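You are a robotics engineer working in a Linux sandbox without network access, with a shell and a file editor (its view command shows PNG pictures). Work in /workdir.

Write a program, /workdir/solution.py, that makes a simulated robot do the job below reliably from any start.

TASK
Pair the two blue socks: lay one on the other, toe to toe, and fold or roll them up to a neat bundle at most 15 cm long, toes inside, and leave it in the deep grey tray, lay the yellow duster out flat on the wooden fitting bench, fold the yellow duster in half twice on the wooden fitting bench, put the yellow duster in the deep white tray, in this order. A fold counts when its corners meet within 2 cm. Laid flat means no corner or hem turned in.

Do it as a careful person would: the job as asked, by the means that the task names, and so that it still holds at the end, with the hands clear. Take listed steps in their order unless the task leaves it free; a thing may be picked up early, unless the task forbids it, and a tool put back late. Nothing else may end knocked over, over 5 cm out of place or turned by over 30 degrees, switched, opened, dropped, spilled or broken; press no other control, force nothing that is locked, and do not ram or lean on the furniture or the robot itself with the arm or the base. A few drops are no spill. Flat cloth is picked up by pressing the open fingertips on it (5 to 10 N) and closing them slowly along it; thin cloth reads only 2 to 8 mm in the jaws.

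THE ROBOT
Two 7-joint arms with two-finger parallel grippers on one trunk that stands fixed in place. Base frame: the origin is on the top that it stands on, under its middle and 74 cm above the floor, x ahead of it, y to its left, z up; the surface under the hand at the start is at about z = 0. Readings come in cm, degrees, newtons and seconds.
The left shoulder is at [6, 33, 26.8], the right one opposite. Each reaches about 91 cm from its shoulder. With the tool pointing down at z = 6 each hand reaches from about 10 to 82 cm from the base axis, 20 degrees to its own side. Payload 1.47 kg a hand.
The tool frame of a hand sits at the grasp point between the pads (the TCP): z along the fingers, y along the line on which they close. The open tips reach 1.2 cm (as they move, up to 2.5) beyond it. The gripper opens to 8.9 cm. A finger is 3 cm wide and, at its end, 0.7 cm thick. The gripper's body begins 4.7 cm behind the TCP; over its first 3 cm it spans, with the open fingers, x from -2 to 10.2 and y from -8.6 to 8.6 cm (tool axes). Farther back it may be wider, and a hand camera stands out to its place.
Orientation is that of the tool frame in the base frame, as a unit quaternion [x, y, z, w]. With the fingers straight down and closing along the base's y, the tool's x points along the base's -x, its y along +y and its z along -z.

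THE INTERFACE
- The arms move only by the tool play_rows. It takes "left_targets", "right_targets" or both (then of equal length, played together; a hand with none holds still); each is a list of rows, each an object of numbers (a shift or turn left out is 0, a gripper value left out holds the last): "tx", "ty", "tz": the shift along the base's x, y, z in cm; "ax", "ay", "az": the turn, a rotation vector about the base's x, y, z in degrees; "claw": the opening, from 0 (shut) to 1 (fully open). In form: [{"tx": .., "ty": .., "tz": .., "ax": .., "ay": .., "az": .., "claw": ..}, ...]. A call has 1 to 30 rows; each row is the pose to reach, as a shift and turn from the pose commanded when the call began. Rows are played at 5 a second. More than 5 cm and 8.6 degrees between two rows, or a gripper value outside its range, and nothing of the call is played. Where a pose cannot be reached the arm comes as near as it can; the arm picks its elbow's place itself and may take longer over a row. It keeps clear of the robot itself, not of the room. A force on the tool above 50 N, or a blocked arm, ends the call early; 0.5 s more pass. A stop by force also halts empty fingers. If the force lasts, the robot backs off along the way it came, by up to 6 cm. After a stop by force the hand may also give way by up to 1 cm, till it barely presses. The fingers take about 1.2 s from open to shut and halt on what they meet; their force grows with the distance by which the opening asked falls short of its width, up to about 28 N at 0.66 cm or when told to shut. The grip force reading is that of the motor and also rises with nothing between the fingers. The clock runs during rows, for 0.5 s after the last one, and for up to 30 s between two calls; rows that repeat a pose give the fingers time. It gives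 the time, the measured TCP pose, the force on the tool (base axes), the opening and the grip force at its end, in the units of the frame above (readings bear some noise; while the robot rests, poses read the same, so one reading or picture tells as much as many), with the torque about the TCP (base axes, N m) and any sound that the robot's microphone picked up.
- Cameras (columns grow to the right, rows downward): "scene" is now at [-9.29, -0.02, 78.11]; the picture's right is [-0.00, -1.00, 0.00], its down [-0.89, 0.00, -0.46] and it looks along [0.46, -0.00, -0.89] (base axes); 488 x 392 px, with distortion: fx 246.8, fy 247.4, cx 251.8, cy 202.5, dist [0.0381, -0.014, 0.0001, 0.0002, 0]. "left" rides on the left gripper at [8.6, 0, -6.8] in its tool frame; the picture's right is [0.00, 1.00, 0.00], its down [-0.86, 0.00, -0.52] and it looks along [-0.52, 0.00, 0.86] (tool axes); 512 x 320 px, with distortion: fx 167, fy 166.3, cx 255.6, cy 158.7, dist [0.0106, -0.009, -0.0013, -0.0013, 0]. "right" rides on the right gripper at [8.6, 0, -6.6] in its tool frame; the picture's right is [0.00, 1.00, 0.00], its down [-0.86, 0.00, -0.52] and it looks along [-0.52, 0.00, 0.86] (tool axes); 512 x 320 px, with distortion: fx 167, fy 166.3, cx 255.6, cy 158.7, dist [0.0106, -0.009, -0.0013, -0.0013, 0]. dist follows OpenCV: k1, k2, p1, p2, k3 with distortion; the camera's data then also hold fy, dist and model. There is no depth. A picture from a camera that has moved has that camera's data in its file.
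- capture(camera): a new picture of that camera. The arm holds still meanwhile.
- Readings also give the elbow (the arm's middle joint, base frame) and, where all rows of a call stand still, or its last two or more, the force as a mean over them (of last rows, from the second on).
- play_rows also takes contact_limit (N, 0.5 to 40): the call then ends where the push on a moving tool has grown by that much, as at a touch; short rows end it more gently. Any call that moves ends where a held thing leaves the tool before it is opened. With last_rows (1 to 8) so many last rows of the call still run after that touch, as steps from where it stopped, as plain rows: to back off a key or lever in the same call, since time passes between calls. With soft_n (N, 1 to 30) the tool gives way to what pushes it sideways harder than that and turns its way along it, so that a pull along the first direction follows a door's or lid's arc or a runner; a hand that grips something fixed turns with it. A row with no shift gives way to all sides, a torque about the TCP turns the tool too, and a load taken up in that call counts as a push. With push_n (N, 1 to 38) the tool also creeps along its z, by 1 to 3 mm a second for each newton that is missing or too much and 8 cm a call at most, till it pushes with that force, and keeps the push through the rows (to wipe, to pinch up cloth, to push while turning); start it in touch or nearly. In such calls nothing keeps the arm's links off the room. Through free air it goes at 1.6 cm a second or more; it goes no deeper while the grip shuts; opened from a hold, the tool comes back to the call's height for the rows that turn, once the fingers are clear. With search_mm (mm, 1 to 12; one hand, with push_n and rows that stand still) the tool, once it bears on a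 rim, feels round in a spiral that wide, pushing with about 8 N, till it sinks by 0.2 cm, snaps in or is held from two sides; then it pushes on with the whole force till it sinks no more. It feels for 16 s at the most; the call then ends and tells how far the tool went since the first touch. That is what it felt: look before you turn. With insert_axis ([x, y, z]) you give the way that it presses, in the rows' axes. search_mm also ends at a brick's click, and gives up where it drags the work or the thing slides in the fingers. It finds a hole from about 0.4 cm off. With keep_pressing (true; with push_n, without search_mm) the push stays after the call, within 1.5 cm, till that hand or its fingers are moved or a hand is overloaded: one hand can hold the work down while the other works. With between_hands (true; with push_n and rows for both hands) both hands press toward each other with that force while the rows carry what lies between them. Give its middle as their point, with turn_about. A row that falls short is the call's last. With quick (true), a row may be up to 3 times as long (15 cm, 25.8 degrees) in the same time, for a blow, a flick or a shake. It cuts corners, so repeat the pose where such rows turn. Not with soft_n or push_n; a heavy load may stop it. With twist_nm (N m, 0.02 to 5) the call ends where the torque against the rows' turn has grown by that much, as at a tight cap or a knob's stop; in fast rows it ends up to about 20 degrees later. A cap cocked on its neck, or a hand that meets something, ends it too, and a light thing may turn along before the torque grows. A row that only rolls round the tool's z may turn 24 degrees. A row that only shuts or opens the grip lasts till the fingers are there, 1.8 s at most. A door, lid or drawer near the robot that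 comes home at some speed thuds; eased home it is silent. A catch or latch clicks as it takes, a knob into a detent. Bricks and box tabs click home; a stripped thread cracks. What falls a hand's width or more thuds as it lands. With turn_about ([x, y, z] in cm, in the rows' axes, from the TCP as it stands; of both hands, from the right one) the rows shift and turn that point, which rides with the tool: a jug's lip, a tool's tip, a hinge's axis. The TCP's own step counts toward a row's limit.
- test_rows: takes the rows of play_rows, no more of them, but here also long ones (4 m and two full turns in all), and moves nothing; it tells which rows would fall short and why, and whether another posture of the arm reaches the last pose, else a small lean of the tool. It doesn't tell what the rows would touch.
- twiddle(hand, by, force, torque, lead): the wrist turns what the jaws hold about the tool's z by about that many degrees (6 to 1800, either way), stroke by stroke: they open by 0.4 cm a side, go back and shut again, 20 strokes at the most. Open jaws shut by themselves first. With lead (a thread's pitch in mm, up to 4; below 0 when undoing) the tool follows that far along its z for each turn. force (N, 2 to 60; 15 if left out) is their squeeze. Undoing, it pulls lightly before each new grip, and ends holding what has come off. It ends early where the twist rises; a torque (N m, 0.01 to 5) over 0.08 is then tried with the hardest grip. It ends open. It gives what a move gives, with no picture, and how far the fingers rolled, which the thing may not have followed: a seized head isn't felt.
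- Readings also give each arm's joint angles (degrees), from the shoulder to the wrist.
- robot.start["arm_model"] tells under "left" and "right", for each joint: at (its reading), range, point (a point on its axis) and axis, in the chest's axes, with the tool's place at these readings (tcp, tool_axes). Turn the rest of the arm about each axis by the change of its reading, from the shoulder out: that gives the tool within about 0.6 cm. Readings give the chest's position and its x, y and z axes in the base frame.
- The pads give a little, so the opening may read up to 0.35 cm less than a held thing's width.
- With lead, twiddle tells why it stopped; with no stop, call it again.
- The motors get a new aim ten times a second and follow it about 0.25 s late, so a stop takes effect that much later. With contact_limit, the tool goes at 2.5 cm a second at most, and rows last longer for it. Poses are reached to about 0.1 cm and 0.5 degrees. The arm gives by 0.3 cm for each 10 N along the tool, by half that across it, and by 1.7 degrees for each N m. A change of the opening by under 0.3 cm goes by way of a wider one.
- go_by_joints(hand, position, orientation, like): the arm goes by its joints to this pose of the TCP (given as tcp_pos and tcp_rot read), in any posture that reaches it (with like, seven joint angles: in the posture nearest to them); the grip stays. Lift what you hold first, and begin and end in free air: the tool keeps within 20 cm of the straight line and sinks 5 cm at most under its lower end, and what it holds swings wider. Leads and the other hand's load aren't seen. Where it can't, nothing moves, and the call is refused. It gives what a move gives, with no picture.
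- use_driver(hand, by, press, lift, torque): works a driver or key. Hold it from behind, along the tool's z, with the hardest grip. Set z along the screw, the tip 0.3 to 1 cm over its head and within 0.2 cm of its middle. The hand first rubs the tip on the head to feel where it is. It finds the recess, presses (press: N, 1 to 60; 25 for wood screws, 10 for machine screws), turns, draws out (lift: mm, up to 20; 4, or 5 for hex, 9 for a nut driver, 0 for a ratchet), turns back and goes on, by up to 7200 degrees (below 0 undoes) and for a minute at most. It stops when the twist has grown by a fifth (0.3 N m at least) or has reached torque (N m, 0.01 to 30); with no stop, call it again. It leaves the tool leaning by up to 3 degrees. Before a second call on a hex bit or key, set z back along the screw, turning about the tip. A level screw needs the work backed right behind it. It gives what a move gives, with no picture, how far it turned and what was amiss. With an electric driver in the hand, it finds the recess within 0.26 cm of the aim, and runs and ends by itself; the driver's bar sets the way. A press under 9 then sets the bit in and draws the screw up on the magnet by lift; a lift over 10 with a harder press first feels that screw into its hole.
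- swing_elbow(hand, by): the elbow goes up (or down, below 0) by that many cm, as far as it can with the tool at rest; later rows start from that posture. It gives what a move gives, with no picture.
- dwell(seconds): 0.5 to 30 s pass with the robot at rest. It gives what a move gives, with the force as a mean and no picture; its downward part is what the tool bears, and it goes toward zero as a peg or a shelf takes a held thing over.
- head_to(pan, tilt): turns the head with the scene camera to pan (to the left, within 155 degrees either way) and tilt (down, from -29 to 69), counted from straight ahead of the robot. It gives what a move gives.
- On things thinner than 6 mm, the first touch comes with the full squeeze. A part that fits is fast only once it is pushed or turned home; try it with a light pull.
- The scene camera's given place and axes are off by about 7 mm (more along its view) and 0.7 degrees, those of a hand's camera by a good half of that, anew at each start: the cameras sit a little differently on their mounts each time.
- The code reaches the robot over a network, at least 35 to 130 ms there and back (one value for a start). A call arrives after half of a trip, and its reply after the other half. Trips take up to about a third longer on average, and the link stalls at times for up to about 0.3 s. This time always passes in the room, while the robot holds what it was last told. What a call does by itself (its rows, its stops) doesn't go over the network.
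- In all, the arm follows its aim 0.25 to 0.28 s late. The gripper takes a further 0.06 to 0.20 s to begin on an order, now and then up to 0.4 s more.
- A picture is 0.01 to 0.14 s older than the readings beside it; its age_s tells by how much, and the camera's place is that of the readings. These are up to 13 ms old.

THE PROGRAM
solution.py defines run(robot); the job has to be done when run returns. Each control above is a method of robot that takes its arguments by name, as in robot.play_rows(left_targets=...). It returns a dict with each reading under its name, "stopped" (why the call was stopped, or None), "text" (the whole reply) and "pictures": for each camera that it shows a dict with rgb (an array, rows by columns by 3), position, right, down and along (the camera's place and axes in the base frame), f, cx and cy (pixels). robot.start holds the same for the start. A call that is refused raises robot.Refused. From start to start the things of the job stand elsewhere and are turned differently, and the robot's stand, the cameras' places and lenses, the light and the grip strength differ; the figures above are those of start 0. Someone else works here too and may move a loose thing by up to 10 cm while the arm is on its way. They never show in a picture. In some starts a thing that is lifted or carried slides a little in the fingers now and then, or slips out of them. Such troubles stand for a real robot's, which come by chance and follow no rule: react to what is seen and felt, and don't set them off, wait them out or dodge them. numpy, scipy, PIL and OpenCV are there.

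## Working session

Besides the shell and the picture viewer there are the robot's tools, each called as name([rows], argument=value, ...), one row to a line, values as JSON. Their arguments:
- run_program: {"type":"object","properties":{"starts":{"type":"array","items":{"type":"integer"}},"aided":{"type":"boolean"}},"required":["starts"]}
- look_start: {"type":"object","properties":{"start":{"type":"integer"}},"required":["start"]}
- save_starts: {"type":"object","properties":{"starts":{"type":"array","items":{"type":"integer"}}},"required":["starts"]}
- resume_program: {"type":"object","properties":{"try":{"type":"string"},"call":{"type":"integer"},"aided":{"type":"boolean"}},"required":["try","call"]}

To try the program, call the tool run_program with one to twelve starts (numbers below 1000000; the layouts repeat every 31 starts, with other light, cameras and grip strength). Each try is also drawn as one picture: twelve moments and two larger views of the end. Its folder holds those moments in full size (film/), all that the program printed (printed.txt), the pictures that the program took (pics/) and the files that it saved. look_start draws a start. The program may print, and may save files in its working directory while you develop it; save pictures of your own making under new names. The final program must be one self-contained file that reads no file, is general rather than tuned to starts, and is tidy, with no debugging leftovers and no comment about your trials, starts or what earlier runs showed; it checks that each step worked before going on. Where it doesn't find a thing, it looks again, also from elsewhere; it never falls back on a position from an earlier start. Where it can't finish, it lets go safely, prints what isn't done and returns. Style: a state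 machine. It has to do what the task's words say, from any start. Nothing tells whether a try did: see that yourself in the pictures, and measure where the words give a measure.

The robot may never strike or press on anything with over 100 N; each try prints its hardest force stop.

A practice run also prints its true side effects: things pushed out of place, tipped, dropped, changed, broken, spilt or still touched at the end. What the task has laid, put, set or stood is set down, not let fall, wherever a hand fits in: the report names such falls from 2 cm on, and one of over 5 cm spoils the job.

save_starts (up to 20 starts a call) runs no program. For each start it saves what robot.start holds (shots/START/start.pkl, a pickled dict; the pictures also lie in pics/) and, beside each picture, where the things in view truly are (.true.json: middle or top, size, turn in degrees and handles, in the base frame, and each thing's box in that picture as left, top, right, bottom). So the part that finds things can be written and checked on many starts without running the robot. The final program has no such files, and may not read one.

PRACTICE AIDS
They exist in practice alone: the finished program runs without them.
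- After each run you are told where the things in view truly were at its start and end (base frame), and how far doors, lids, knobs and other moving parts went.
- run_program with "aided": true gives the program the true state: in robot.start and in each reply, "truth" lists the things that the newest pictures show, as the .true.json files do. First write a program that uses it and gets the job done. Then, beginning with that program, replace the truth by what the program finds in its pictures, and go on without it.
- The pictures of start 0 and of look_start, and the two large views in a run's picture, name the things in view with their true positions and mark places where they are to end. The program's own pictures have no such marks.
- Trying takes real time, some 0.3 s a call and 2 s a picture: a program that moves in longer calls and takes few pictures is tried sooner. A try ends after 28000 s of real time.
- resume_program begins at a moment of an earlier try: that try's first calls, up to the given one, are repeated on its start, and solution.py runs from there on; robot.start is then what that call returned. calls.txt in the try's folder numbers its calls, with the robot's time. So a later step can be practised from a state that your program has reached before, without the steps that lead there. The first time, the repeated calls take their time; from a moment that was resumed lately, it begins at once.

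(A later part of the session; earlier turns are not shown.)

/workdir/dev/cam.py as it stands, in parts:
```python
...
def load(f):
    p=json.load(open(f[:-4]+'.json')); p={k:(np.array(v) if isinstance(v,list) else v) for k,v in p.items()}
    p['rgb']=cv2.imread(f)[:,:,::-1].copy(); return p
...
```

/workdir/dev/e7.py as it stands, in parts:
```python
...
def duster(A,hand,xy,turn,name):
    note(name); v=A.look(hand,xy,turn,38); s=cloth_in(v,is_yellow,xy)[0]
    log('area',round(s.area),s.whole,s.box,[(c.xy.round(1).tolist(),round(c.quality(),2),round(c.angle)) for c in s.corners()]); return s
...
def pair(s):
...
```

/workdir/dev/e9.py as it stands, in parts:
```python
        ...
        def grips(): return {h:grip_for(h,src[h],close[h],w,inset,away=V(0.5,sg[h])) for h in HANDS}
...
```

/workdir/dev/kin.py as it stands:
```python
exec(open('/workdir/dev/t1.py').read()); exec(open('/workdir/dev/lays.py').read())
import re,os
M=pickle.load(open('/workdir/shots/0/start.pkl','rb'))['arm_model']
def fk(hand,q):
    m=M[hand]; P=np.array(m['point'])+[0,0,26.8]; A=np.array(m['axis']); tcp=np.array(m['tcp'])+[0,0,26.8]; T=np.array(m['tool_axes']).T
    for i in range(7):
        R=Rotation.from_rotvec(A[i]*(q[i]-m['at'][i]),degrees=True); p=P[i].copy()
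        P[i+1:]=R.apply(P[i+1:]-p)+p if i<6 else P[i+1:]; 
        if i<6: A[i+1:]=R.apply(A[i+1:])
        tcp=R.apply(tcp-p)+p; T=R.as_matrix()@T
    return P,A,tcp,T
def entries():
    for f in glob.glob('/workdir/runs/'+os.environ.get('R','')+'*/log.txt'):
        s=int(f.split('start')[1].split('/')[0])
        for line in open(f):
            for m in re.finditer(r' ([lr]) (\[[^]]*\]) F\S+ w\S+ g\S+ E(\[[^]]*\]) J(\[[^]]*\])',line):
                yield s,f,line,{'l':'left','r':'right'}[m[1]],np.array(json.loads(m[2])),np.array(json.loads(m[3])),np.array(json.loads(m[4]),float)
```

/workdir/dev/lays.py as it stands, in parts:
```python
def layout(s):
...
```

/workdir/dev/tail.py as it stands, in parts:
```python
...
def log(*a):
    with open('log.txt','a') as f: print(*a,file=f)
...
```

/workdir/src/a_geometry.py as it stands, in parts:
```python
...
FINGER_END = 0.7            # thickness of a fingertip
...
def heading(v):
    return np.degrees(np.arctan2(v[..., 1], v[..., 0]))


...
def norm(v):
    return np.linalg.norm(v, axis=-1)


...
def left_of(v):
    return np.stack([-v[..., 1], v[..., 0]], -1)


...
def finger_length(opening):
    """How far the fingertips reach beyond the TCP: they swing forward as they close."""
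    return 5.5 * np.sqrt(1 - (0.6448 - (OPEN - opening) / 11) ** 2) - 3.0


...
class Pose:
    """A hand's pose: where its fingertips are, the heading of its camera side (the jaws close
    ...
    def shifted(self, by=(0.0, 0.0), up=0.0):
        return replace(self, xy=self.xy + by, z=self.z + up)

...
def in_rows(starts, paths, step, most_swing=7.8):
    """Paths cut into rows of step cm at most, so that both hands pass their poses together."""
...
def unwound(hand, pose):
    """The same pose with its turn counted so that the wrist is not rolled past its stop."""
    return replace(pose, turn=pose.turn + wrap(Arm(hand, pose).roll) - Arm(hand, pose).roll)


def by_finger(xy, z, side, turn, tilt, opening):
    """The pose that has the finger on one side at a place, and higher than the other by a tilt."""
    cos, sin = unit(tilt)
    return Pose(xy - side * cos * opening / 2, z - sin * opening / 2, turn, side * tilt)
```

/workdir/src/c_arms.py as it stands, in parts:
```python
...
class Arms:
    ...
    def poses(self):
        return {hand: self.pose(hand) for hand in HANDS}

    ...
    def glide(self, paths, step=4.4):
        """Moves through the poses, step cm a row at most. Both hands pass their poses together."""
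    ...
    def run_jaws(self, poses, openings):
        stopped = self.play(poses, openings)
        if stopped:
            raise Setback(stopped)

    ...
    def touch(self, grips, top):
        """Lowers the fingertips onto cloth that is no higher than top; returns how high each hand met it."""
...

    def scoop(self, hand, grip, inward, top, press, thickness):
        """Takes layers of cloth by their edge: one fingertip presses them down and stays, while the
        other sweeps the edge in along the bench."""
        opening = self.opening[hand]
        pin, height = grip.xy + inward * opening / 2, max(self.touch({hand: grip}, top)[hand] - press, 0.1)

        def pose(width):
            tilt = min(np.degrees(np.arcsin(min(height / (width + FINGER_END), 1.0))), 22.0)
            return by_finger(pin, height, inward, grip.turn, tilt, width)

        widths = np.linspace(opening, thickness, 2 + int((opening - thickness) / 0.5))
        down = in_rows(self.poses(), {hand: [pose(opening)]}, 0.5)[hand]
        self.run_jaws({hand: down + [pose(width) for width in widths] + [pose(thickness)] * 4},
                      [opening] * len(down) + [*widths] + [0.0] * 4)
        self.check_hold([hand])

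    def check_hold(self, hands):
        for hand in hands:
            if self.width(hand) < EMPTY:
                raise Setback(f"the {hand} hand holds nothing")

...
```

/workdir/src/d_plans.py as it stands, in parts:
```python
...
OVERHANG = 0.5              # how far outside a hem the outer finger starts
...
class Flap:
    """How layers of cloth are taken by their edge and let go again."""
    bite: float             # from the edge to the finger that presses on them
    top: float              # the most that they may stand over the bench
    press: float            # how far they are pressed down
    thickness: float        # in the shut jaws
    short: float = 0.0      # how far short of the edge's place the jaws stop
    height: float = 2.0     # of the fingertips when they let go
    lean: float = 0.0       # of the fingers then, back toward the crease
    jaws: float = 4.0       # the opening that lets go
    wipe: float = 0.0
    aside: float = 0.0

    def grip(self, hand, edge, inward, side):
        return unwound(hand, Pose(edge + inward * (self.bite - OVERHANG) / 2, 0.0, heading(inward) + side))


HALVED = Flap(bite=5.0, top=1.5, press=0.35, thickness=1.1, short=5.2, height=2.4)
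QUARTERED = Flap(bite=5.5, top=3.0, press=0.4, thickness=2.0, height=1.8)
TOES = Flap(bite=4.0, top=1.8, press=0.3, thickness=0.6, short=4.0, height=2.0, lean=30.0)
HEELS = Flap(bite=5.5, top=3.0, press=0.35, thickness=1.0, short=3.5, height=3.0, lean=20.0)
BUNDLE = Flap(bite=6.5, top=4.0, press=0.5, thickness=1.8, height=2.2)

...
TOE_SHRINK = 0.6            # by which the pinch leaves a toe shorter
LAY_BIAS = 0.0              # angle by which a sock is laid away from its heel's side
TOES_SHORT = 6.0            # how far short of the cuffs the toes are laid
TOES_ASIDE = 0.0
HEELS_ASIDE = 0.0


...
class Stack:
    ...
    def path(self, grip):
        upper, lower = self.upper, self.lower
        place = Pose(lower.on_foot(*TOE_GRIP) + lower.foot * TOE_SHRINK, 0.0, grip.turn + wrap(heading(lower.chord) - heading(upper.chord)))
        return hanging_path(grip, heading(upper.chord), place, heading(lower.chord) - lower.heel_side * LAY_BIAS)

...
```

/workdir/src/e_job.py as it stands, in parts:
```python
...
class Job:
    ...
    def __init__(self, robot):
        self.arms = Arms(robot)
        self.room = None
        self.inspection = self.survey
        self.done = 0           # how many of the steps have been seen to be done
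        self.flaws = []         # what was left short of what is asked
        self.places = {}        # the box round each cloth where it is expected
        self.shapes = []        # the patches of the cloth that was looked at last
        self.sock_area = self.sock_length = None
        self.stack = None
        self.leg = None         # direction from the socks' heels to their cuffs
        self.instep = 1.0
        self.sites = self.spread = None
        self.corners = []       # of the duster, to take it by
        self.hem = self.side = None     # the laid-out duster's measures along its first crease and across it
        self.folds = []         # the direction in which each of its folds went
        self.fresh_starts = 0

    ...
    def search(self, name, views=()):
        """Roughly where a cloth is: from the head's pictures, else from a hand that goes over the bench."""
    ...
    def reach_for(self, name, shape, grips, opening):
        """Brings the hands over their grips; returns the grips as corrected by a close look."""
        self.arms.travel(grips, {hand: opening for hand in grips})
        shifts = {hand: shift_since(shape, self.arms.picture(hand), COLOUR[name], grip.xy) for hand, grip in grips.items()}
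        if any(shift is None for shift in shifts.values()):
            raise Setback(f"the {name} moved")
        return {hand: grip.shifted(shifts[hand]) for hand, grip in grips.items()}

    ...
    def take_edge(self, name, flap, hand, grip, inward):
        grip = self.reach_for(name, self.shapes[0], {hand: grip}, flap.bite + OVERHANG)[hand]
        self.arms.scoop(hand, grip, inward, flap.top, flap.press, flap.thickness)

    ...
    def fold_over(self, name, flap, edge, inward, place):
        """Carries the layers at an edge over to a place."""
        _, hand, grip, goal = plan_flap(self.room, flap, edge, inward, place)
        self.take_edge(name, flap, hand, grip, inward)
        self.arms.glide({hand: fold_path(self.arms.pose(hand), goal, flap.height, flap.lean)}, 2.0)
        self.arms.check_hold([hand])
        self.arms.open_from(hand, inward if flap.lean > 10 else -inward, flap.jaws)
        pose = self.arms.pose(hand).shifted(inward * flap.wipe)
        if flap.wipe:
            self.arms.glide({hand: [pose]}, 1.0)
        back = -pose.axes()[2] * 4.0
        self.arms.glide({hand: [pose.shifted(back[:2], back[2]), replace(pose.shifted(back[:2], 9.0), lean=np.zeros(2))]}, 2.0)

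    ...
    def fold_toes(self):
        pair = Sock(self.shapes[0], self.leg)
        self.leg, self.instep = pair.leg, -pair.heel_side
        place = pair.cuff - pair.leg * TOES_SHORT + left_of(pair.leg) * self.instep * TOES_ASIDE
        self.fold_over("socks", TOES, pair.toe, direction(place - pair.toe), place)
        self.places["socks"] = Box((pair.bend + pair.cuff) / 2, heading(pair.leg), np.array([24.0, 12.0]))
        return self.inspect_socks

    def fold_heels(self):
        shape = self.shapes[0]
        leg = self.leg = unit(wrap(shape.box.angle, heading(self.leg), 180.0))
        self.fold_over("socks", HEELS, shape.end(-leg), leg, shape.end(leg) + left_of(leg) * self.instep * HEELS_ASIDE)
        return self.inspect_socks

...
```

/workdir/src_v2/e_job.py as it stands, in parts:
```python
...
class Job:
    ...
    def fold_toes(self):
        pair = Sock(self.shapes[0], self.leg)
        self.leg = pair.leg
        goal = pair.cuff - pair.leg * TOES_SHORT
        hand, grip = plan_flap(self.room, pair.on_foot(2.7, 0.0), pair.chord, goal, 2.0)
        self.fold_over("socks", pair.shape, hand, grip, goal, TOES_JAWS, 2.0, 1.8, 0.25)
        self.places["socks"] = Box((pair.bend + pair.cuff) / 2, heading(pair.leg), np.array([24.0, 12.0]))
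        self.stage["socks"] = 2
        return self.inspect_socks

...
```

```bash
cd /workdir; cat > dev/t_f1.py <<'E'
import sys,glob,json,re,numpy as np
N=lambda v:np.linalg.norm(v,axis=-1)
rows=[]
for run in sys.argv[1:]:
  for d in sorted(glob.glob(f'/workdir/runs/{run}_start*'),key=lambda d:int(d.split('start')[1])):
    state='';prev=None;last=None;P=[];var=''
    for line in open(d+'/log.txt'):
        if line.startswith('=='):
            state=line[3:].strip()
            if state=='fold_in_half': prev=last; P=[]
        elif line.startswith('VAR1'): var=line[5:].strip()
        elif line.startswith('     T yell'): last=np.array(json.loads(line[12:line.index(' top')]))
        elif state=='fold_in_half' and 'play_rows' in line:
            m=re.findall(r' ([lr]) (\[[^]]*\]) F(\S+) w(\S+) g',line)
            if len(m)==2: P.append([(np.array(json.loads(x[1])),float(x[3])) for x in m])
        elif line.startswith('SEEN') and state=='inspect_duster1' and prev is not None:
            shut=[p for p in P if max(p[0][1],p[1][1])<1.6]
            if len(shut)>=2:
              g,e=shut[0],shut[-1]; out=''
              for k in(0,1):
                i=N(prev[:,:2]-g[k][0][:2]).argmin(); j=N(prev[:,:2]-e[k][0][:2]).argmin(); o=N(prev[:,:2]-g[1-k][0][:2]).argmin()
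                u=(prev[j]-prev[i])[:2]; L=N(u); u/=L; v=(prev[o]-prev[i])[:2]; v/=N(v); f=lambda a:'(%4.1f,%4.1f)'%(a[:2]@u,a[:2]@v)
                out+=f' | grip{f(g[k][0]-prev[i])} w{g[k][1]:.2f} end{f(e[k][0]-prev[j])} fixed{f(last[j]-prev[j])} flap{f(last[i]-e[k][0])} err{f(last[i]-last[j])}'
                rows.append([(g[k][0]-prev[i])[:2]@u,g[k][1],(e[k][0]-prev[j])[:2]@u,(last[j]-prev[j])[:2]@u,(last[i]-e[k][0])[:2]@u,(last[i]-last[j])[:2]@u,(last[i]-last[j])[:2]@v])
              print(d[-11:].replace('_start',':').strip('/'),'%.0f'%L,out,var)
            prev=None
R=np.array(rows); R=R[np.abs(R[:,5])<3]; print('grip w end fixed flap err errv\n',R.mean(0).round(2),R.std(0).round(2)); print(np.corrcoef(R.T)[4].round(2))
E
python dev/t_f1.py 027 028
```

```text
027:0 29  | grip( 1.7, 1.2) w0.80 end(-3.5, 0.8) fixed(-1.0,-0.4) flap( 3.6,-1.1) err( 1.1, 0.1) | grip( 1.2, 1.6) w0.69 end(-3.6, 1.1) fixed(-1.2,-0.2) flap( 3.2,-1.5) err( 0.8,-0.2) 
027:1 29  | grip( 1.6, 1.1) w0.56 end(-3.4, 1.2) fixed( 0.4, 0.7) flap( 3.3,-1.1) err(-0.6,-0.6) | grip( 1.7, 0.9) w0.77 end(-3.2, 1.0) fixed(-1.3,-0.6) flap( 3.5,-0.9) err( 1.6, 0.7) 
027:2 28  | grip( 1.4, 1.0) w0.75 end(-2.6, 0.4) fixed(-0.8,-0.7) flap( 3.0,-0.7) err( 1.2, 0.4) | grip( 1.8, 1.4) w0.76 end(-3.4, 0.5) fixed(-0.1,-0.4) flap( 3.0,-1.2) err(-0.2,-0.3) 
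027:3 27  | grip( 1.8, 1.1) w0.73 end(-3.2, 0.6) fixed(-1.2,-0.3) flap( 3.9,-0.8) err( 1.9, 0.1) | grip( 1.3, 1.7) w0.67 end(-3.5, 1.2) fixed(-1.4,-0.2) flap( 3.7,-1.2) err( 1.5, 0.1) 
027:7 29  | grip( 1.6, 1.3) w0.72 end(-3.7, 1.0) fixed(-1.3,-0.6) flap( 3.1,-0.9) err( 0.7, 0.7) | grip( 1.4, 1.0) w0.75 end(-3.8, 0.9) fixed(-1.0,-0.1) flap( 2.5,-1.0) err(-0.3,-0.0) 
027:9 29  | grip( 1.4, 1.1) w0.71 end(-3.4, 0.9) fixed(-0.5,-0.1) flap( 3.0,-0.9) err( 0.1, 0.2) | grip( 1.5, 1.2) w0.67 end(-3.7, 1.3) fixed(-1.3,-0.3) flap( 2.6,-1.0) err( 0.2, 0.5) 
027:14 29  | grip( 1.6, 0.9) w0.89 end(-4.0, 1.1) fixed(-1.0,-0.0) flap( 3.2,-0.7) err( 0.2, 0.4) | grip( 1.6, 0.9) w0.70 end(-4.2, 1.5) fixed(-1.2, 0.0) flap( 2.3,-1.0) err(-0.7, 0.5) 
027:16 30  | grip( 1.5, 0.7) w0.82 end(-4.2, 1.0) fixed(-1.2,-0.1) flap( 3.3,-0.9) err( 0.3, 0.2) | grip( 1.7, 0.6) w0.47 end(-4.1, 1.4) fixed(-1.2, 0.1) flap( 3.1,-0.7) err( 0.2, 0.7) 
027:19 29  | grip( 1.4, 1.5) w0.77 end(-4.2, 1.3) fixed(-1.5,-0.5) flap( 3.3,-1.1) err( 0.6, 0.6) | grip( 1.2, 0.9) w0.74 end(-4.0, 1.0) fixed(-1.2,-0.2) flap( 2.8,-0.9) err( 0.0, 0.2) 
027:24 30  | grip( 1.4, 1.2) w0.76 end(-4.0, 0.8) fixed(-0.4,-0.0) flap( 3.7,-1.2) err( 0.1,-0.4) | grip( 1.7, 1.3) w0.47 end(-3.6, 0.8) fixed(-1.1,-0.4) flap( 3.3,-0.8) err( 0.7, 0.3) 
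027:30 29  | grip( 1.5, 1.1) w0.46 end(-3.4, 1.0) fixed(-1.1, 0.1) flap( 3.5,-1.0) err( 1.2,-0.1) | grip( 1.3, 1.0) w0.91 end(-3.7, 1.2) fixed(-1.4,-0.1) flap( 2.8,-0.9) err( 0.6, 0.4) 
028:0 29  | grip( 1.6, 1.2) w0.62 end(-4.1, 1.0) fixed(-1.3,-0.4) flap( 3.1,-1.1) err( 0.3, 0.2) | grip( 1.1, 0.9) w0.45 end(-3.9, 0.9) fixed(-1.4,-0.2) flap( 2.9,-0.8) err( 0.5, 0.2) 
028:1 30  | grip( 1.3, 1.2) w0.44 end(-3.9, 1.3) fixed( 0.7, 0.3) flap( 3.2,-1.3) err(-1.4,-0.3) | grip( 1.5, 0.9) w0.77 end(-3.4, 0.2) fixed(-1.1,-1.0) flap( 2.9,-0.4) err( 0.6, 0.7) 
028:1 29  | grip( 1.6, 1.0) w0.72 end(-3.8, 0.5) fixed(-0.7, 0.3) flap( 3.5,-0.9) err( 0.4,-0.6) | grip( 1.8, 0.9) w0.68 end(-3.6, 1.3) fixed(-1.2,-0.3) flap( 3.3,-0.8) err( 0.9, 0.8) 
028:2 29  | grip( 1.3, 0.9) w0.74 end(-3.5, 0.7) fixed(-1.2,-0.2) flap( 3.1,-0.9) err( 0.8, 0.1) | grip( 1.5, 0.8) w0.72 end(-3.5, 1.4) fixed(-1.2, 0.1) flap( 3.1,-0.8) err( 0.8, 0.4) 
028:2 30  | grip( 1.5, 1.0) w0.75 end(-3.6, 0.9) fixed(-0.6,-0.1) flap( 2.6,-1.0) err(-0.4, 0.1) | grip( 1.6, 1.4) w0.74 end(-3.3, 1.0) fixed(-1.4,-0.7) flap( 2.8,-1.2) err( 0.9, 0.5) 
028:3 29  | grip( 1.3, 1.1) w0.64 end(-3.8, 1.0) fixed(-1.2,-0.4) flap( 2.9,-0.8) err( 0.3, 0.6) | grip( 1.6, 1.1) w0.63 end(-3.6, 0.9) fixed(-0.8,-0.2) flap( 3.4,-1.0) err( 0.6, 0.1) 
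028:8 29  | grip( 1.5, 1.2) w0.41 end(-3.5, 1.1) fixed(-1.3,-0.3) flap( 3.1,-0.9) err( 0.9, 0.5) | grip( 1.3, 1.2) w0.64 end(-3.8, 1.0) fixed(-1.2,-0.2) flap( 2.7,-1.2) err( 0.0,-0.1) 
028:8 27  | grip( 1.6, 1.3) w0.68 end(-3.4, 0.9) fixed(-1.4,-0.6) flap( 4.2,-0.8) err( 2.2, 0.7) | grip( 1.9, 1.1) w0.70 end(-3.5, 0.8) fixed(-0.9, 0.1) flap( 3.1,-0.8) err( 0.5,-0.2) 
028:10 29  | grip( 1.4, 1.1) w0.48 end(-3.6, 0.6) fixed(-1.5,-0.5) flap( 3.2,-0.2) err( 1.1, 1.0) | grip( 1.4, 1.2) w0.45 end(-3.8, 0.9) fixed(-0.6,-0.0) flap( 2.1,-1.2) err(-1.0,-0.2) 
028:13 30  | grip( 1.5, 1.0) w0.36 end(-3.8, 1.1) fixed(-1.0,-0.3) flap( 3.2,-1.1) err( 0.4, 0.3) | grip( 1.9, 1.1) w0.74 end(-3.7, 0.7) fixed(-0.8,-0.0) flap( 3.2,-0.5) err( 0.3, 0.2) 
028:15 29  | grip( 1.6, 1.3) w0.73 end(-3.2, 0.6) fixed(-1.2,-0.4) flap( 3.4,-0.7) err( 1.4, 0.2) | grip( 1.4, 1.5) w0.87 end(-3.3, 1.2) fixed(-1.1,-0.2) flap( 3.3,-1.6) err( 1.2,-0.2) 
028:15 29  | grip( 1.4, 1.0) w0.46 end(-3.9, 0.9) fixed(-0.6, 0.6) flap( 2.2,-0.9) err(-1.1,-0.6) | grip( 1.3, 1.3) w0.67 end(-3.2, 1.3) fixed(-2.8,-1.2) flap( 4.0,-0.5) err( 3.5, 2.0) 
028:20 29  | grip( 1.5, 1.2) w0.45 end(-3.8, 1.3) fixed(-1.3,-0.3) flap( 3.2,-0.7) err( 0.7, 0.9) | grip( 1.5, 1.2) w0.72 end(-3.8, 1.1) fixed(-1.2,-0.4) flap( 2.8,-1.3) err( 0.1, 0.1) 
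028:20 27  | grip( 1.5, 1.4) w0.46 end(-4.0, 1.3) fixed(-1.3,-0.0) flap( 3.7,-1.0) err( 1.0, 0.3) | grip( 1.5, 0.9) w0.77 end(-3.9, 0.9) fixed(-1.2,-0.2) flap( 2.9,-0.5) err( 0.2, 0.6) 
028:24 27  | grip( 1.6, 1.1) w0.43 end(-4.2, 1.1) fixed(-1.5,-0.1) flap( 3.3,-1.0) err( 0.6, 0.3) | grip( 1.5, 1.3) w0.43 end(-4.2, 1.3) fixed(-1.3,-0.4) flap( 3.5,-1.7) err( 0.6,-0.1) 
028:24 27  | grip( 1.5, 1.1) w0.41 end(-4.0, 0.6) fixed(-1.2,-0.1) flap( 3.2,-0.1) err( 0.4, 0.6) | grip( 1.4, 1.1) w0.89 end(-3.6, 1.0) fixed(-1.0,-0.2) flap( 2.5,-0.4) err(-0.1, 0.8) 
grip w end fixed flap err errv
 [ 1.51  0.65 -3.68 -1.04  3.12  0.47  0.24] [0.17 0.15 0.32 0.43 0.4  0.7  0.39]
[ 0.3  -0.04  0.16 -0.11  1.    0.72 -0.  ]
```

```bash
cd /workdir; cat > dev/t_sc.py <<'E'
exec(open('/workdir/dev/t1.py').read())
import re
for run in sys.argv[2:]:
  for d in sorted(glob.glob(f'/workdir/runs/{run}_start*'),key=lambda d:int(d.split('start')[1])):
    state='';L=[]
    for line in open(d+'/log.txt'):
        if line.startswith('=='): state=line[3:].strip()
        if state==sys.argv[1]:
            m=re.search(r' ([lr]) (\[[^]]*\]) F(\S+) w(\S+) g(\S+)',line)
            if m and 'play_rows' in line: L.append((json.loads(m[2]),json.loads(m[3]),float(m[4]),'asked' in line))
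            if line.startswith('HELD'):
                f=lambda a:'z%.2f F%s w%.2f'%(a[0][2]-finger_length(a[2]),a[1],a[2])
                print(d[-11:].replace('_start',':').strip('/'),f(L[-2]),L[-2][3],'|',f(L[-1]))
E
python dev/t_sc.py fold_in_quarter 028
```

```text
028:0 z0.74 F[-0.3, 0.5, 2.7] w5.59 True | z0.47 F[0.3, 1.8, 7.4] w0.76
028:1 z0.71 F[0.2, -0.3, 2.4] w5.49 True | z0.40 F[-1.0, -2.6, 7.7] w1.04
028:2 z0.76 F[-0.9, -0.4, 1.4] w5.52 True | z0.35 F[-0.6, -2.2, 5.0] w1.33
028:3 z0.73 F[0.2, -0.2, 2.9] w6.52 True | z0.30 F[-0.6, 1.4, 4.5] w1.75
028:8 z0.73 F[-0.1, -0.3, 1.1] w4.67 True | z0.36 F[0.3, -0.2, 5.0] w1.10
028:8 z0.72 F[-0.3, -0.5, 2.3] w5.49 True | z0.44 F[-0.8, -1.5, 5.6] w0.95
028:10 z0.73 F[-0.3, 0.8, 2.0] w5.44 True | z0.52 F[-1.5, -0.7, 9.0] w0.94
028:13 z0.76 F[-0.2, 1.1, 2.1] w6.54 True | z0.55 F[-0.7, -2.2, 8.0] w1.35
028:15 z0.70 F[-0.6, 1.3, 2.4] w6.46 True | z0.38 F[-1.7, 0.4, 9.3] w1.08
028:20 z0.70 F[-0.7, -0.2, 3.3] w5.55 True | z0.42 F[-2.7, 1.5, 5.8] w1.32
028:20 z0.77 F[1.1, 0.2, 1.7] w5.50 True | z0.40 F[0.1, -1.7, 7.7] w0.82
028:24 z0.75 F[0.5, 0.8, 1.9] w5.48 True | z0.82 F[0.6, 0.6, 10.0] w0.90
```

```bash
cd /workdir; R=028 N=3 python dev/v_q.py 0 3 10 13 20:1 8:0
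```

```text
(no output)
```

View /workdir/view/a.png

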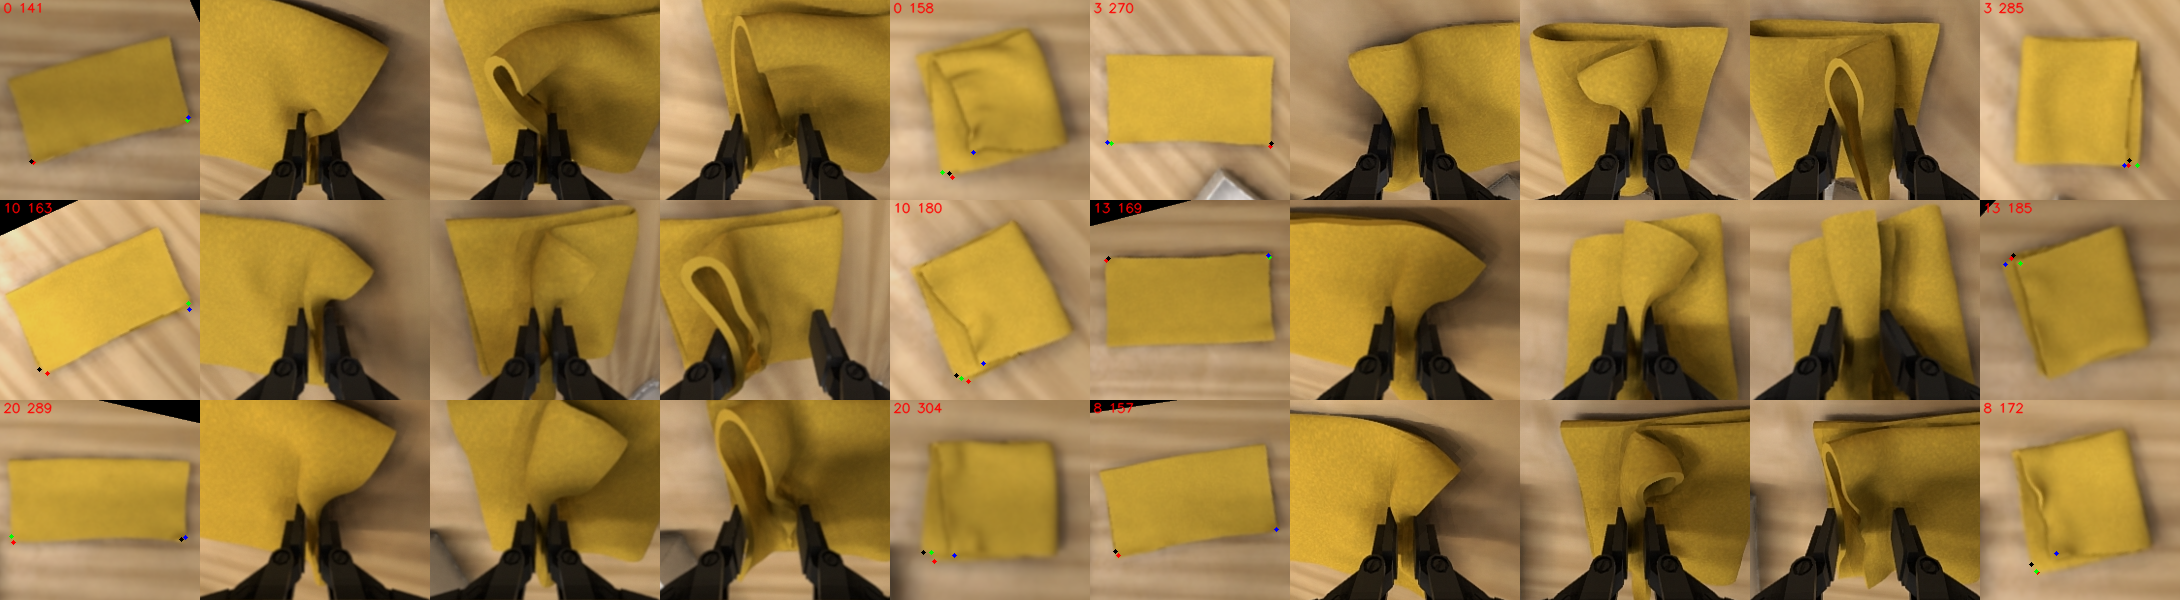

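```bash
cd /workdir; cat > dev/t_st.py <<'E'
import sys,glob,json,re,numpy as np
# moving corners of the second fold at each picture, relative to the hand: (u, v, z)
N=lambda v:np.linalg.norm(v,axis=-1)
for run in sys.argv[1:]:
  for d in sorted(glob.glob(f'/workdir/runs/{run}_start*'),key=lambda d:int(d.split('start')[1])):
    state='';prev=None;S=[];hand=None;held=None
    for line in open(d+'/log.txt'):
        m=re.search(r' ([lr]) (\[[^]]*\]) F',line)
        if m and state=='fold_in_quarter': hand=np.array(json.loads(m[2]))
        if line.startswith('=='):
            state=line[3:].strip()
            if state=='fold_in_quarter': prev=last; S=[]
        elif line.startswith('HELD') and 'quarter' in state: held=line[5:].strip()
        elif line.startswith('     T yell'):
            last=np.array(json.loads(line[12:line.index(' top')]))
            if state=='fold_in_quarter': S.append((last,hand))
        elif line.startswith('SEEN') and state=='inspect_duster2' and prev is not None:
            mv=N((last-prev)[:,:2]); c=np.argsort(-mv)[:2]; f=np.argsort(-mv)[2:]
            l4,l3=c[np.argsort(prev[c,2])]
            u=prev[f,:2].mean(0)-prev[c,:2].mean(0); u/=N(u); v=np.array([-u[1],u[0]]); v*=np.sign(v@(S[1][1]-prev[l3])[:2])
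            P=lambda a:'%4.1f,%4.1f,%4.1f'%(a[:2]@u,a[:2]@v,a[2])
            print(d[-11:].replace('_start',':').strip('/'),'w',held,*[f'| L3 {P(c[l3]-h*[1,1,0])} L4 {P(c[l4]-h*[1,1,0])}' for c,h in S[1:]+[(last,S[-2][1])]])
            prev=None
E
python dev/t_st.py 028; grep -h -E "^(VAR|W |SEEN|     T yell)" runs/023_start*/log.txt | cut -c1-170 | head -50
```

```text
028:0 w 0.76 | L3 -1.5,-2.5, 3.3 L4 -0.0,-3.8, 0.8 | L3 -1.3,-2.7, 5.5 L4 -0.6,-3.7, 2.9 | L3  3.4,-4.4, 4.5 L4 -0.3,-3.5, 2.6 | L3  6.1,-5.0, 1.4 L4  1.9,-3.5, 2.1
028:1 w 1.04 | L3 -1.9,-4.1, 2.4 L4  0.1,-3.6, 0.8 | L3 -0.8,-4.9, 4.9 L4 -1.5,-3.7, 3.3 | L3  2.6,-4.9, 5.1 L4  0.2,-4.1, 4.6 | L3  3.2,-5.0, 2.0 L4  0.9,-4.2, 3.3
028:2 w 1.33 | L3 -2.8,-6.0, 3.2 L4 -3.2,-4.4, 0.3 | L3  1.0,-6.9, 5.7 L4 -2.5,-4.8, 3.8 | L3  3.3,-6.8, 4.6 L4  2.5,-5.7, 4.4 | L3  3.5,-7.2, 1.7 L4  2.0,-6.3, 2.2
028:3 w 1.75 | L3 -3.7,-6.3, 0.7 L4 -4.1,-5.5, 0.3 | L3 -3.0,-6.7, 4.3 L4 -4.3,-5.9, 3.7 | L3  1.7,-8.0, 5.4 L4  0.4,-7.0, 6.0 | L3  7.0,-8.1, 1.6 L4  5.4,-8.1, 2.2
028:8 w 1.1 | L3 -2.6,-6.1, 3.0 L4 -2.5,-5.0, 1.2 | L3 -0.2,-6.4, 6.0 L4 -2.4,-4.2, 5.2 | L3  2.6,-7.4, 2.2 L4 -0.3,-5.7, 4.2 | L3  4.0,-7.7, 1.5 L4  1.3,-5.9, 3.9
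028:8 w 0.95 | L3 -2.6,-6.2, 1.7 L4 -2.2,-5.2, 0.9 | L3 -2.5,-6.6, 5.2 L4 -2.7,-5.8, 3.8 | L3  1.8,-7.2, 5.8 L4  0.7,-6.5, 4.8 | L3  4.3,-6.8, 0.8 L4  2.0,-6.4, 2.2
028:10 w 0.94 | L3 -3.3,-5.8, 2.1 L4 -2.4,-5.1, 1.0 | L3  0.8,-6.2, 6.1 L4 -1.4,-4.9, 5.3 | L3  5.3,-6.0, 3.9 L4  2.3,-5.9, 3.5 | L3  3.9,-7.0, 1.1 L4  0.7,-6.5, 2.2
028:13 w 1.35 | L3 -3.7,-5.1, 0.6 L4 -3.3,-3.5, 0.3 | L3 -3.3,-6.0, 5.5 L4 -3.3,-5.1, 3.9 | L3 -0.2,-7.9, 6.2 L4 -1.2,-8.0, 4.5 | L3  7.7,-6.0, 1.8 L4  6.0,-6.2, 2.2
028:15 w 1.08 | L3 -4.0,-5.2, 2.1 L4 -3.8,-5.5, 1.0 | L3 -2.7,-6.4, 4.1 L4 -2.2,-7.2, 3.5 | L3  3.7,-6.1, 5.3 L4  1.6,-7.5, 3.4 | L3  7.1,-6.5, 0.3 L4  3.6,-7.7, 2.1
028:20 w 1.32 | L3 -2.8,-6.9, 2.7 L4 -3.5,-5.5, 0.3 | L3  0.1,-7.8, 5.2 L4 -2.6,-6.2, 4.8 | L3  3.5,-7.8, 4.8 L4  2.0,-6.8, 5.4 | L3  3.8,-7.8, 1.7 L4  2.6,-7.0, 2.2
028:20 w 0.82 | L3 -1.9,-4.1, 2.1 L4 -0.8,-3.4, 0.7 | L3 -1.5,-4.4, 4.6 L4 -0.6,-3.7, 2.0 | L3  2.6,-4.0, 5.0 L4 -1.8,-3.7, 2.0 | L3  6.0,-4.2, 1.2 L4  2.3,-4.6, 2.3
028:24 w 0.9 | L3 -2.0,-5.5, 1.0 L4 -3.0,-5.1, 0.3 | L3 -2.1,-5.8, 3.4 L4 -3.6,-5.2, 2.7 | L3  2.7,-6.1, 4.8 L4  2.2,-6.5, 4.9 | L3  6.2,-6.1, 1.7 L4  5.1,-6.7, 2.1
     T yell [[65.4, 38.7, 1.5], [64.7, 28.0, 0.3], [45.4, 26.5, 0.5], [60.3, 42.5, 1.5]] top 5.6 open 0.3
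     T yell [[65.4, 38.7, 1.5], [64.7, 28.0, 0.3], [45.4, 26.5, 0.5], [60.3, 42.5, 1.5]] top 5.6 open 0.3
     T yell [[65.4, 38.7, 1.5], [64.7, 28.0, 0.3], [45.4, 26.5, 0.5], [60.3, 42.5, 1.5]] top 5.6 open 0.3
     T yell [[65.4, 38.7, 1.5], [64.7, 28.0, 0.3], [45.4, 26.5, 0.5], [60.3, 42.5, 1.5]] top 5.6 open 0.3
     T yell [[65.4, 38.7, 1.5], [64.7, 28.0, 0.3], [45.4, 26.5, 0.5], [60.3, 42.5, 1.5]] top 5.6 open 0.3
     T yell [[65.4, 38.7, 1.5], [64.7, 28.0, 0.3], [45.4, 26.5, 0.5], [60.3, 42.5, 1.5]] top 5.6 open 0.3
     T yell [[65.4, 38.7, 1.5], [64.7, 28.0, 0.3], [45.4, 26.5, 0.5], [60.3, 42.5, 1.5]] top 5.6 open 0.3
SEEN [(310, [37.2, 15.2], [41.0, 58.0]), (307, [37.1, 15.1], [41.0, 46.0])]
     T yell [[65.4, 38.7, 1.5], [64.7, 28.0, 0.3], [45.4, 26.5, 0.5], [60.3, 42.5, 1.5]] top 5.6 open 0.3
     T yell [[65.4, 38.7, 1.5], [64.7, 28.0, 0.3], [45.4, 26.5, 0.5], [60.3, 42.5, 1.5]] top 5.6 open 0.3
SEEN [(337, [37.1, 15.4], [41.0, 46.0])]
     T yell [[65.4, 38.7, 1.5], [64.7, 28.0, 0.3], [45.4, 26.5, 0.5], [60.3, 42.5, 1.5]] top 5.6 open 0.3
     T yell [[65.4, 38.7, 1.5], [64.7, 28.0, 0.3], [45.4, 26.5, 0.5], [60.3, 42.5, 1.5]] top 5.6 open 0.3
SEEN [(215, [23.4, 11.9], [46.0, 46.0])]
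     T yell [[65.4, 38.7, 1.5], [64.7, 28.0, 0.3], [45.4, 26.5, 0.5], [60.3, 42.5, 1.5]] top 5.6 open 0.3
     T yell [[65.4, 38.7, 1.5], [64.7, 28.0, 0.3], [45.4, 26.5, 0.5], [60.3, 42.5, 1.5]] top 5.6 open 0.3
SEEN [(131, [12.2, 12.1], [52.0, 50.0])]
     T yell [[65.4, 38.7, 1.5], [64.7, 28.0, 0.3], [45.4, 26.5, 0.5], [60.3, 42.5, 1.5]] top 5.6 open 0.3
     T yell [[65.4, 38.7, 1.5], [64.7, 28.0, 0.3], [45.4, 26.5, 0.5], [60.3, 42.5, 1.5]] top 5.6 open 0.3
     T yell [[65.4, 38.7, 1.5], [64.7, 28.0, 0.3], [45.4, 26.5, 0.5], [60.3, 42.5, 1.5]] top 5.6 open 0.3
SEEN [(119, [13.2, 12.0], [5.0, 57.0])]
     T yell [[65.4, 38.7, 1.5], [64.7, 28.0, 0.3], [45.4, 26.5, 0.5], [60.3, 42.5, 1.5]] top 5.6 open 0.3
SEEN [(256, [22.9, 18.2], [56.0, 33.0])]
     T yell [[65.4, 38.7, 1.5], [64.7, 28.0, 0.3], [45.4, 26.5, 0.5], [60.3, 42.5, 1.5]] top 5.6 open 0.3
     T yell [[68.6, 9.8, 0.9], [69.9, 3.7, 0.3], [56.6, -18.2, 0.4], [45.1, 6.3, 0.4]] top 3.3 open 0.6
     T yell [[68.6, 9.8, 0.9], [69.9, 3.7, 0.3], [56.6, -18.2, 0.4], [45.1, 6.3, 0.4]] top 3.3 open 0.6
SEEN [(485, [27.7, 24.0], [61.0, -2.0])]
     T yell [[68.6, 9.8, 0.9], [69.9, 3.7, 0.3], [56.6, -18.2, 0.4], [45.1, 6.3, 0.4]] top 3.3 open 0.6
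     T yell [[68.6, 9.8, 0.9], [69.9, 3.7, 0.3], [56.6, -18.2, 0.4], [45.1, 6.3, 0.4]] top 3.3 open 0.6
     T yell [[43.1, -6.7, 0.3], [53.6, -32.4, 0.3], [27.1, -43.6, 0.5], [16.3, -18.9, 1.1]] top 1.1 open 1.0
SEEN [(815, [29.8, 27.8], [35.0, -26.0])]
     T yell [[43.1, -6.7, 0.3], [53.6, -32.4, 0.3], [27.1, -43.6, 0.5], [16.3, -18.9, 1.1]] top 1.1 open 1.0
     T yell [[43.1, -6.7, 0.3], [53.6, -32.4, 0.3], [27.1, -43.6, 0.5], [16.3, -18.9, 1.1]] top 1.1 open 1.0
     T yell [[16.4, -19.0, 1.9], [27.9, -44.0, 1.6], [27.9, -43.3, 0.3], [17.3, -18.0, 0.6]] top 1.9 open 0.52
SEEN [(434, [28.9, 15.6], [29.0, -28.0])]
     T yell [[16.4, -19.0, 1.9], [27.9, -44.0, 1.6], [27.9, -43.3, 0.3], [17.3, -18.0, 0.6]] top 1.9 open 0.52
     T yell [[17.0, -21.5, 0.9], [20.2, -25.9, 3.7], [20.5, -25.1, 2.8], [18.1, -20.2, 0.4]] top 5.5 open 0.22
SEEN [(179, [16.4, 11.9], [27.0, -23.0])]
     T yell [[17.0, -21.5, 0.9], [20.2, -25.9, 3.7], [20.5, -25.1, 2.8], [18.1, -20.2, 0.4]] top 5.5 open 0.22
     T yell [[19.7, 5.3, 12.7], [19.1, 8.9, 20.3], [20.4, 6.9, 20.1], [21.1, 5.7, 10.5]] top 20.5 open 0.11
     T yell [[20.1, 4.5, 0.8], [14.7, 9.4, 0.7], [17.0, 7.0, 1.3], [21.4, 5.4, 0.7]] top 6.0 open 0.24
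SEEN [(189, [16.0, 14.0], [24.0, 11.0])]
     T yell [[60.4, 63.7, 1.5], [59.7, 53.0, 0.3], [40.4, 51.5, 0.5], [55.3, 67.5, 1.5]] top 5.6 open 0.3
     T yell [[60.4, 63.7, 1.5], [59.7, 53.0, 0.3], [40.4, 51.5, 0.5], [55.3, 67.5, 1.5]] top 5.6 open 0.3
     T yell [[60.4, 63.7, 1.5], [59.7, 53.0, 0.3], [40.4, 51.5, 0.5], [55.3, 67.5, 1.5]] top 5.6 open 0.3
     T yell [[60.4, 63.7, 1.5], [59.7, 53.0, 0.3], [40.4, 51.5, 0.5], [55.3, 67.5, 1.5]] top 5.6 open 0.3
     T yell [[60.4, 63.7, 1.5], [59.7, 53.0, 0.3], [40.4, 51.5, 0.5], [55.3, 67.5, 1.5]] top 5.6 open 0.3
     T yell [[60.4, 63.7, 1.5], [59.7, 53.0, 0.3], [40.4, 51.5, 0.5], [55.3, 67.5, 1.5]] top 5.6 open 0.3
     T yell [[60.4, 63.7, 1.5], [59.7, 53.0, 0.3], [40.4, 51.5, 0.5], [55.3, 67.5, 1.5]] top 5.6 open 0.3
SEEN [(310, [37.2, 15.2], [36.0, 83.0]), (306, [37.2, 15.0], [36.0, 71.0])]
```

```bash
cd /workdir; cp -r src src_v4; python - <<'E'
import re
def sub(f,a,b):
    s=open(f).read(); assert s.count(a)==1,(f,a,s.count(a)); open(f,'w').write(s.replace(a,b))
f='src/c_arms.py'
s=open(f).read(); i=s.index('    def scoop('); j=s.index('    def check_hold(')
s=s[:i]+'''    def scoop(self, grips, inward, flap):
        """Takes layers of cloth by their edge: one fingertip presses them down and stays, while the
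        other sweeps the edge in along the bench."""
        heights = self.touch(grips, flap.top)

        def pose(hand, width):
            tilt = min(np.degrees(np.arcsin(np.clip((heights[hand] - flap.sink) / (width + FINGER_END), 0.0, 1.0))), 22.0)
            return by_finger(grips[hand].xy + inward * flap.opening / 2, heights[hand] - flap.press, inward, grips[hand].turn, tilt, width)

        widths = [*np.linspace(flap.opening, flap.thickness, 2 + int((flap.opening - flap.thickness) / flap.pace)), *[flap.thickness] * 4]
        down = in_rows(self.poses(), {hand: [pose(hand, flap.opening)] * 2 for hand in grips}, 0.5)
        self.run_jaws(down, None)
        self.run_jaws({hand: [pose(hand, width) for width in widths] for hand in grips}, widths[:-4] + [0.0] * 4)
        self.check_hold(grips)

'''+s[j:]
open(f,'w').write(s)
f='src/d_plans.py'
sub(f,'''    wipe: float = 0.0
    aside: float = 0.0

    def grip(self, hand, edge, inward, side):
        return unwound(hand, Pose(edge + inward * (self.bite - OVERHANG) / 2, 0.0, heading(inward) + side))
''','''    overhang: float = OVERHANG
    sink: float = 0.35
    pace: float = 0.5
    aside: float = 0.0

    @property
    def opening(self):
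        return self.bite + self.overhang

    def grip(self, hand, edge, inward, side):
        return unwound(hand, Pose(edge + inward * (self.bite - self.overhang) / 2, 0.0, heading(inward) + side))
''')
sub(f,'''HALVED = Flap(bite=5.0, top=1.5, press=0.35, thickness=1.1, short=5.2, height=2.4)
QUARTERED = Flap(bite=5.5, top=3.0, press=0.4, thickness=2.0, height=1.8)
TOES = Flap(bite=4.0, top=1.8, press=0.3, thickness=0.6, short=4.0, height=2.0, lean=30.0)''','''FLAT = Flap(bite=3.5, top=1.0, press=0.3, thickness=0.6, short=3.5, height=1.8, jaws=4.5, sink=0.1)
HALVED = Flap(bite=6.0, top=1.5, press=0.35, thickness=1.1, short=6.3, height=2.4)
QUARTERED = Flap(bite=5.0, top=4.0, press=0.4, thickness=1.4, height=1.8, overhang=1.5, sink=0.2)
TOES = Flap(bite=4.0, top=1.8, press=0.3, thickness=0.6, short=4.0, height=2.0, lean=30.0, sink=0.3)''')
sub(f,'BUNDLE = Flap(bite=6.5, top=4.0, press=0.5, thickness=1.8, height=2.2)','BUNDLE = Flap(bite=8.0, top=4.0, press=0.5, thickness=1.8, height=2.2, sink=0.5)')
s=open(f).read().replace('flap.bite + OVERHANG','flap.opening'); open(f,'w').write(s)
sub(f,'''LAY_BIAS = 0.0              # angle by which a sock is laid away from its heel's side
''','')
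sub(f,' - lower.heel_side * LAY_BIAS','')
sub(f,'''TOES_ASIDE = 0.0
HEELS_ASIDE = 0.0
''','''TOES_ASIDE = 2.0            # and how far toward the heels' side
''')
f='src/e_job.py'
sub(f,'''        grip = self.reach_for(name, self.shapes[0], {hand: grip}, flap.bite + OVERHANG)[hand]
        self.arms.scoop(hand, grip, inward, flap.top, flap.press, flap.thickness)''','''        self.arms.scoop(self.reach_for(name, self.shapes[0], {hand: grip}, flap.opening), inward, flap)''')
sub(f,'''        pose = self.arms.pose(hand).shifted(inward * flap.wipe)
        if flap.wipe:
            self.arms.glide({hand: [pose]}, 1.0)
''','''        pose = self.arms.pose(hand)
''')
sub(f,'''        self.leg, self.instep = pair.leg, -pair.heel_side
        place = pair.cuff - pair.leg * TOES_SHORT + left_of(pair.leg) * self.instep * TOES_ASIDE''','''        self.leg = pair.leg
        place = pair.cuff - pair.leg * TOES_SHORT + left_of(pair.leg) * pair.heel_side * TOES_ASIDE''')
sub(f,' + left_of(leg) * self.instep * HEELS_ASIDE','')
sub(f,'        self.instep = 1.0\n','')
E
cat > dev/mkrooms.py <<'E'
exec(open('/workdir/dev/kin.py').read())
out={}
for l in range(31):
    R=layout(l); b=lambda x:[x.centre.tolist(),float(x.angle),x.size.tolist()]
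    out[l]=dict(bench=b(R.bench),trays={k:b(t) for k,t in R.trays.items()},duster=R.duster['centre'][:2])
json.dump(out,open('/workdir/dev/rooms.json','w')); print({l:list(o['trays']) for l,o in out.items() if len(o['trays'])<2})
print(json.dumps([t for t in json.load(open('/workdir/shots/0/pics/000_scene.true.json'))['things'] if 'tray' in t['name'] or 'duster' in t['name']]))
E
python dev/mkrooms.py
```

```text
{17: ['white'], 18: ['white'], 23: ['white']}
[{"name": "yellow duster", "centre": [56.2, 32.4, 1.9], "corners": [[48.5, 34.9, 0.7], [49.6, 22.8, 1.3], [64.7, 26.0, 1.9], [60.3, 42.5, 1.5]], "top_z": 5.6, "own_corners": [[65.4, 38.7, 1.5], [64.7, 28.0, 0.3], [45.4, 26.5, 0.5], [60.3, 42.5, 1.5]], "lies_open": 0.3, "box": [148, 124, 196, 169]}, {"name": "deep white tray", "top": [25.5, 9.8, 0.4], "size": [20.2, 19.2], "yaw": -34.0}, {"name": "deep white tray", "centre": [25.5, 9.8, 2.3], "size": [21.0, 20.0, 4.6], "yaw": -34.0, "tilt": 0, "foot_top_z": [0.0, 4.6], "box": [181, 176, 266, 257]}, {"name": "deep grey tray", "centre": [7.2, 54.9, 2.3], "size": [20.0, 19.0, 4.6], "yaw": -92.0, "tilt": 0, "foot_top_z": [0.0, 4.6], "box": [19, 276, 108, 305]}]
```

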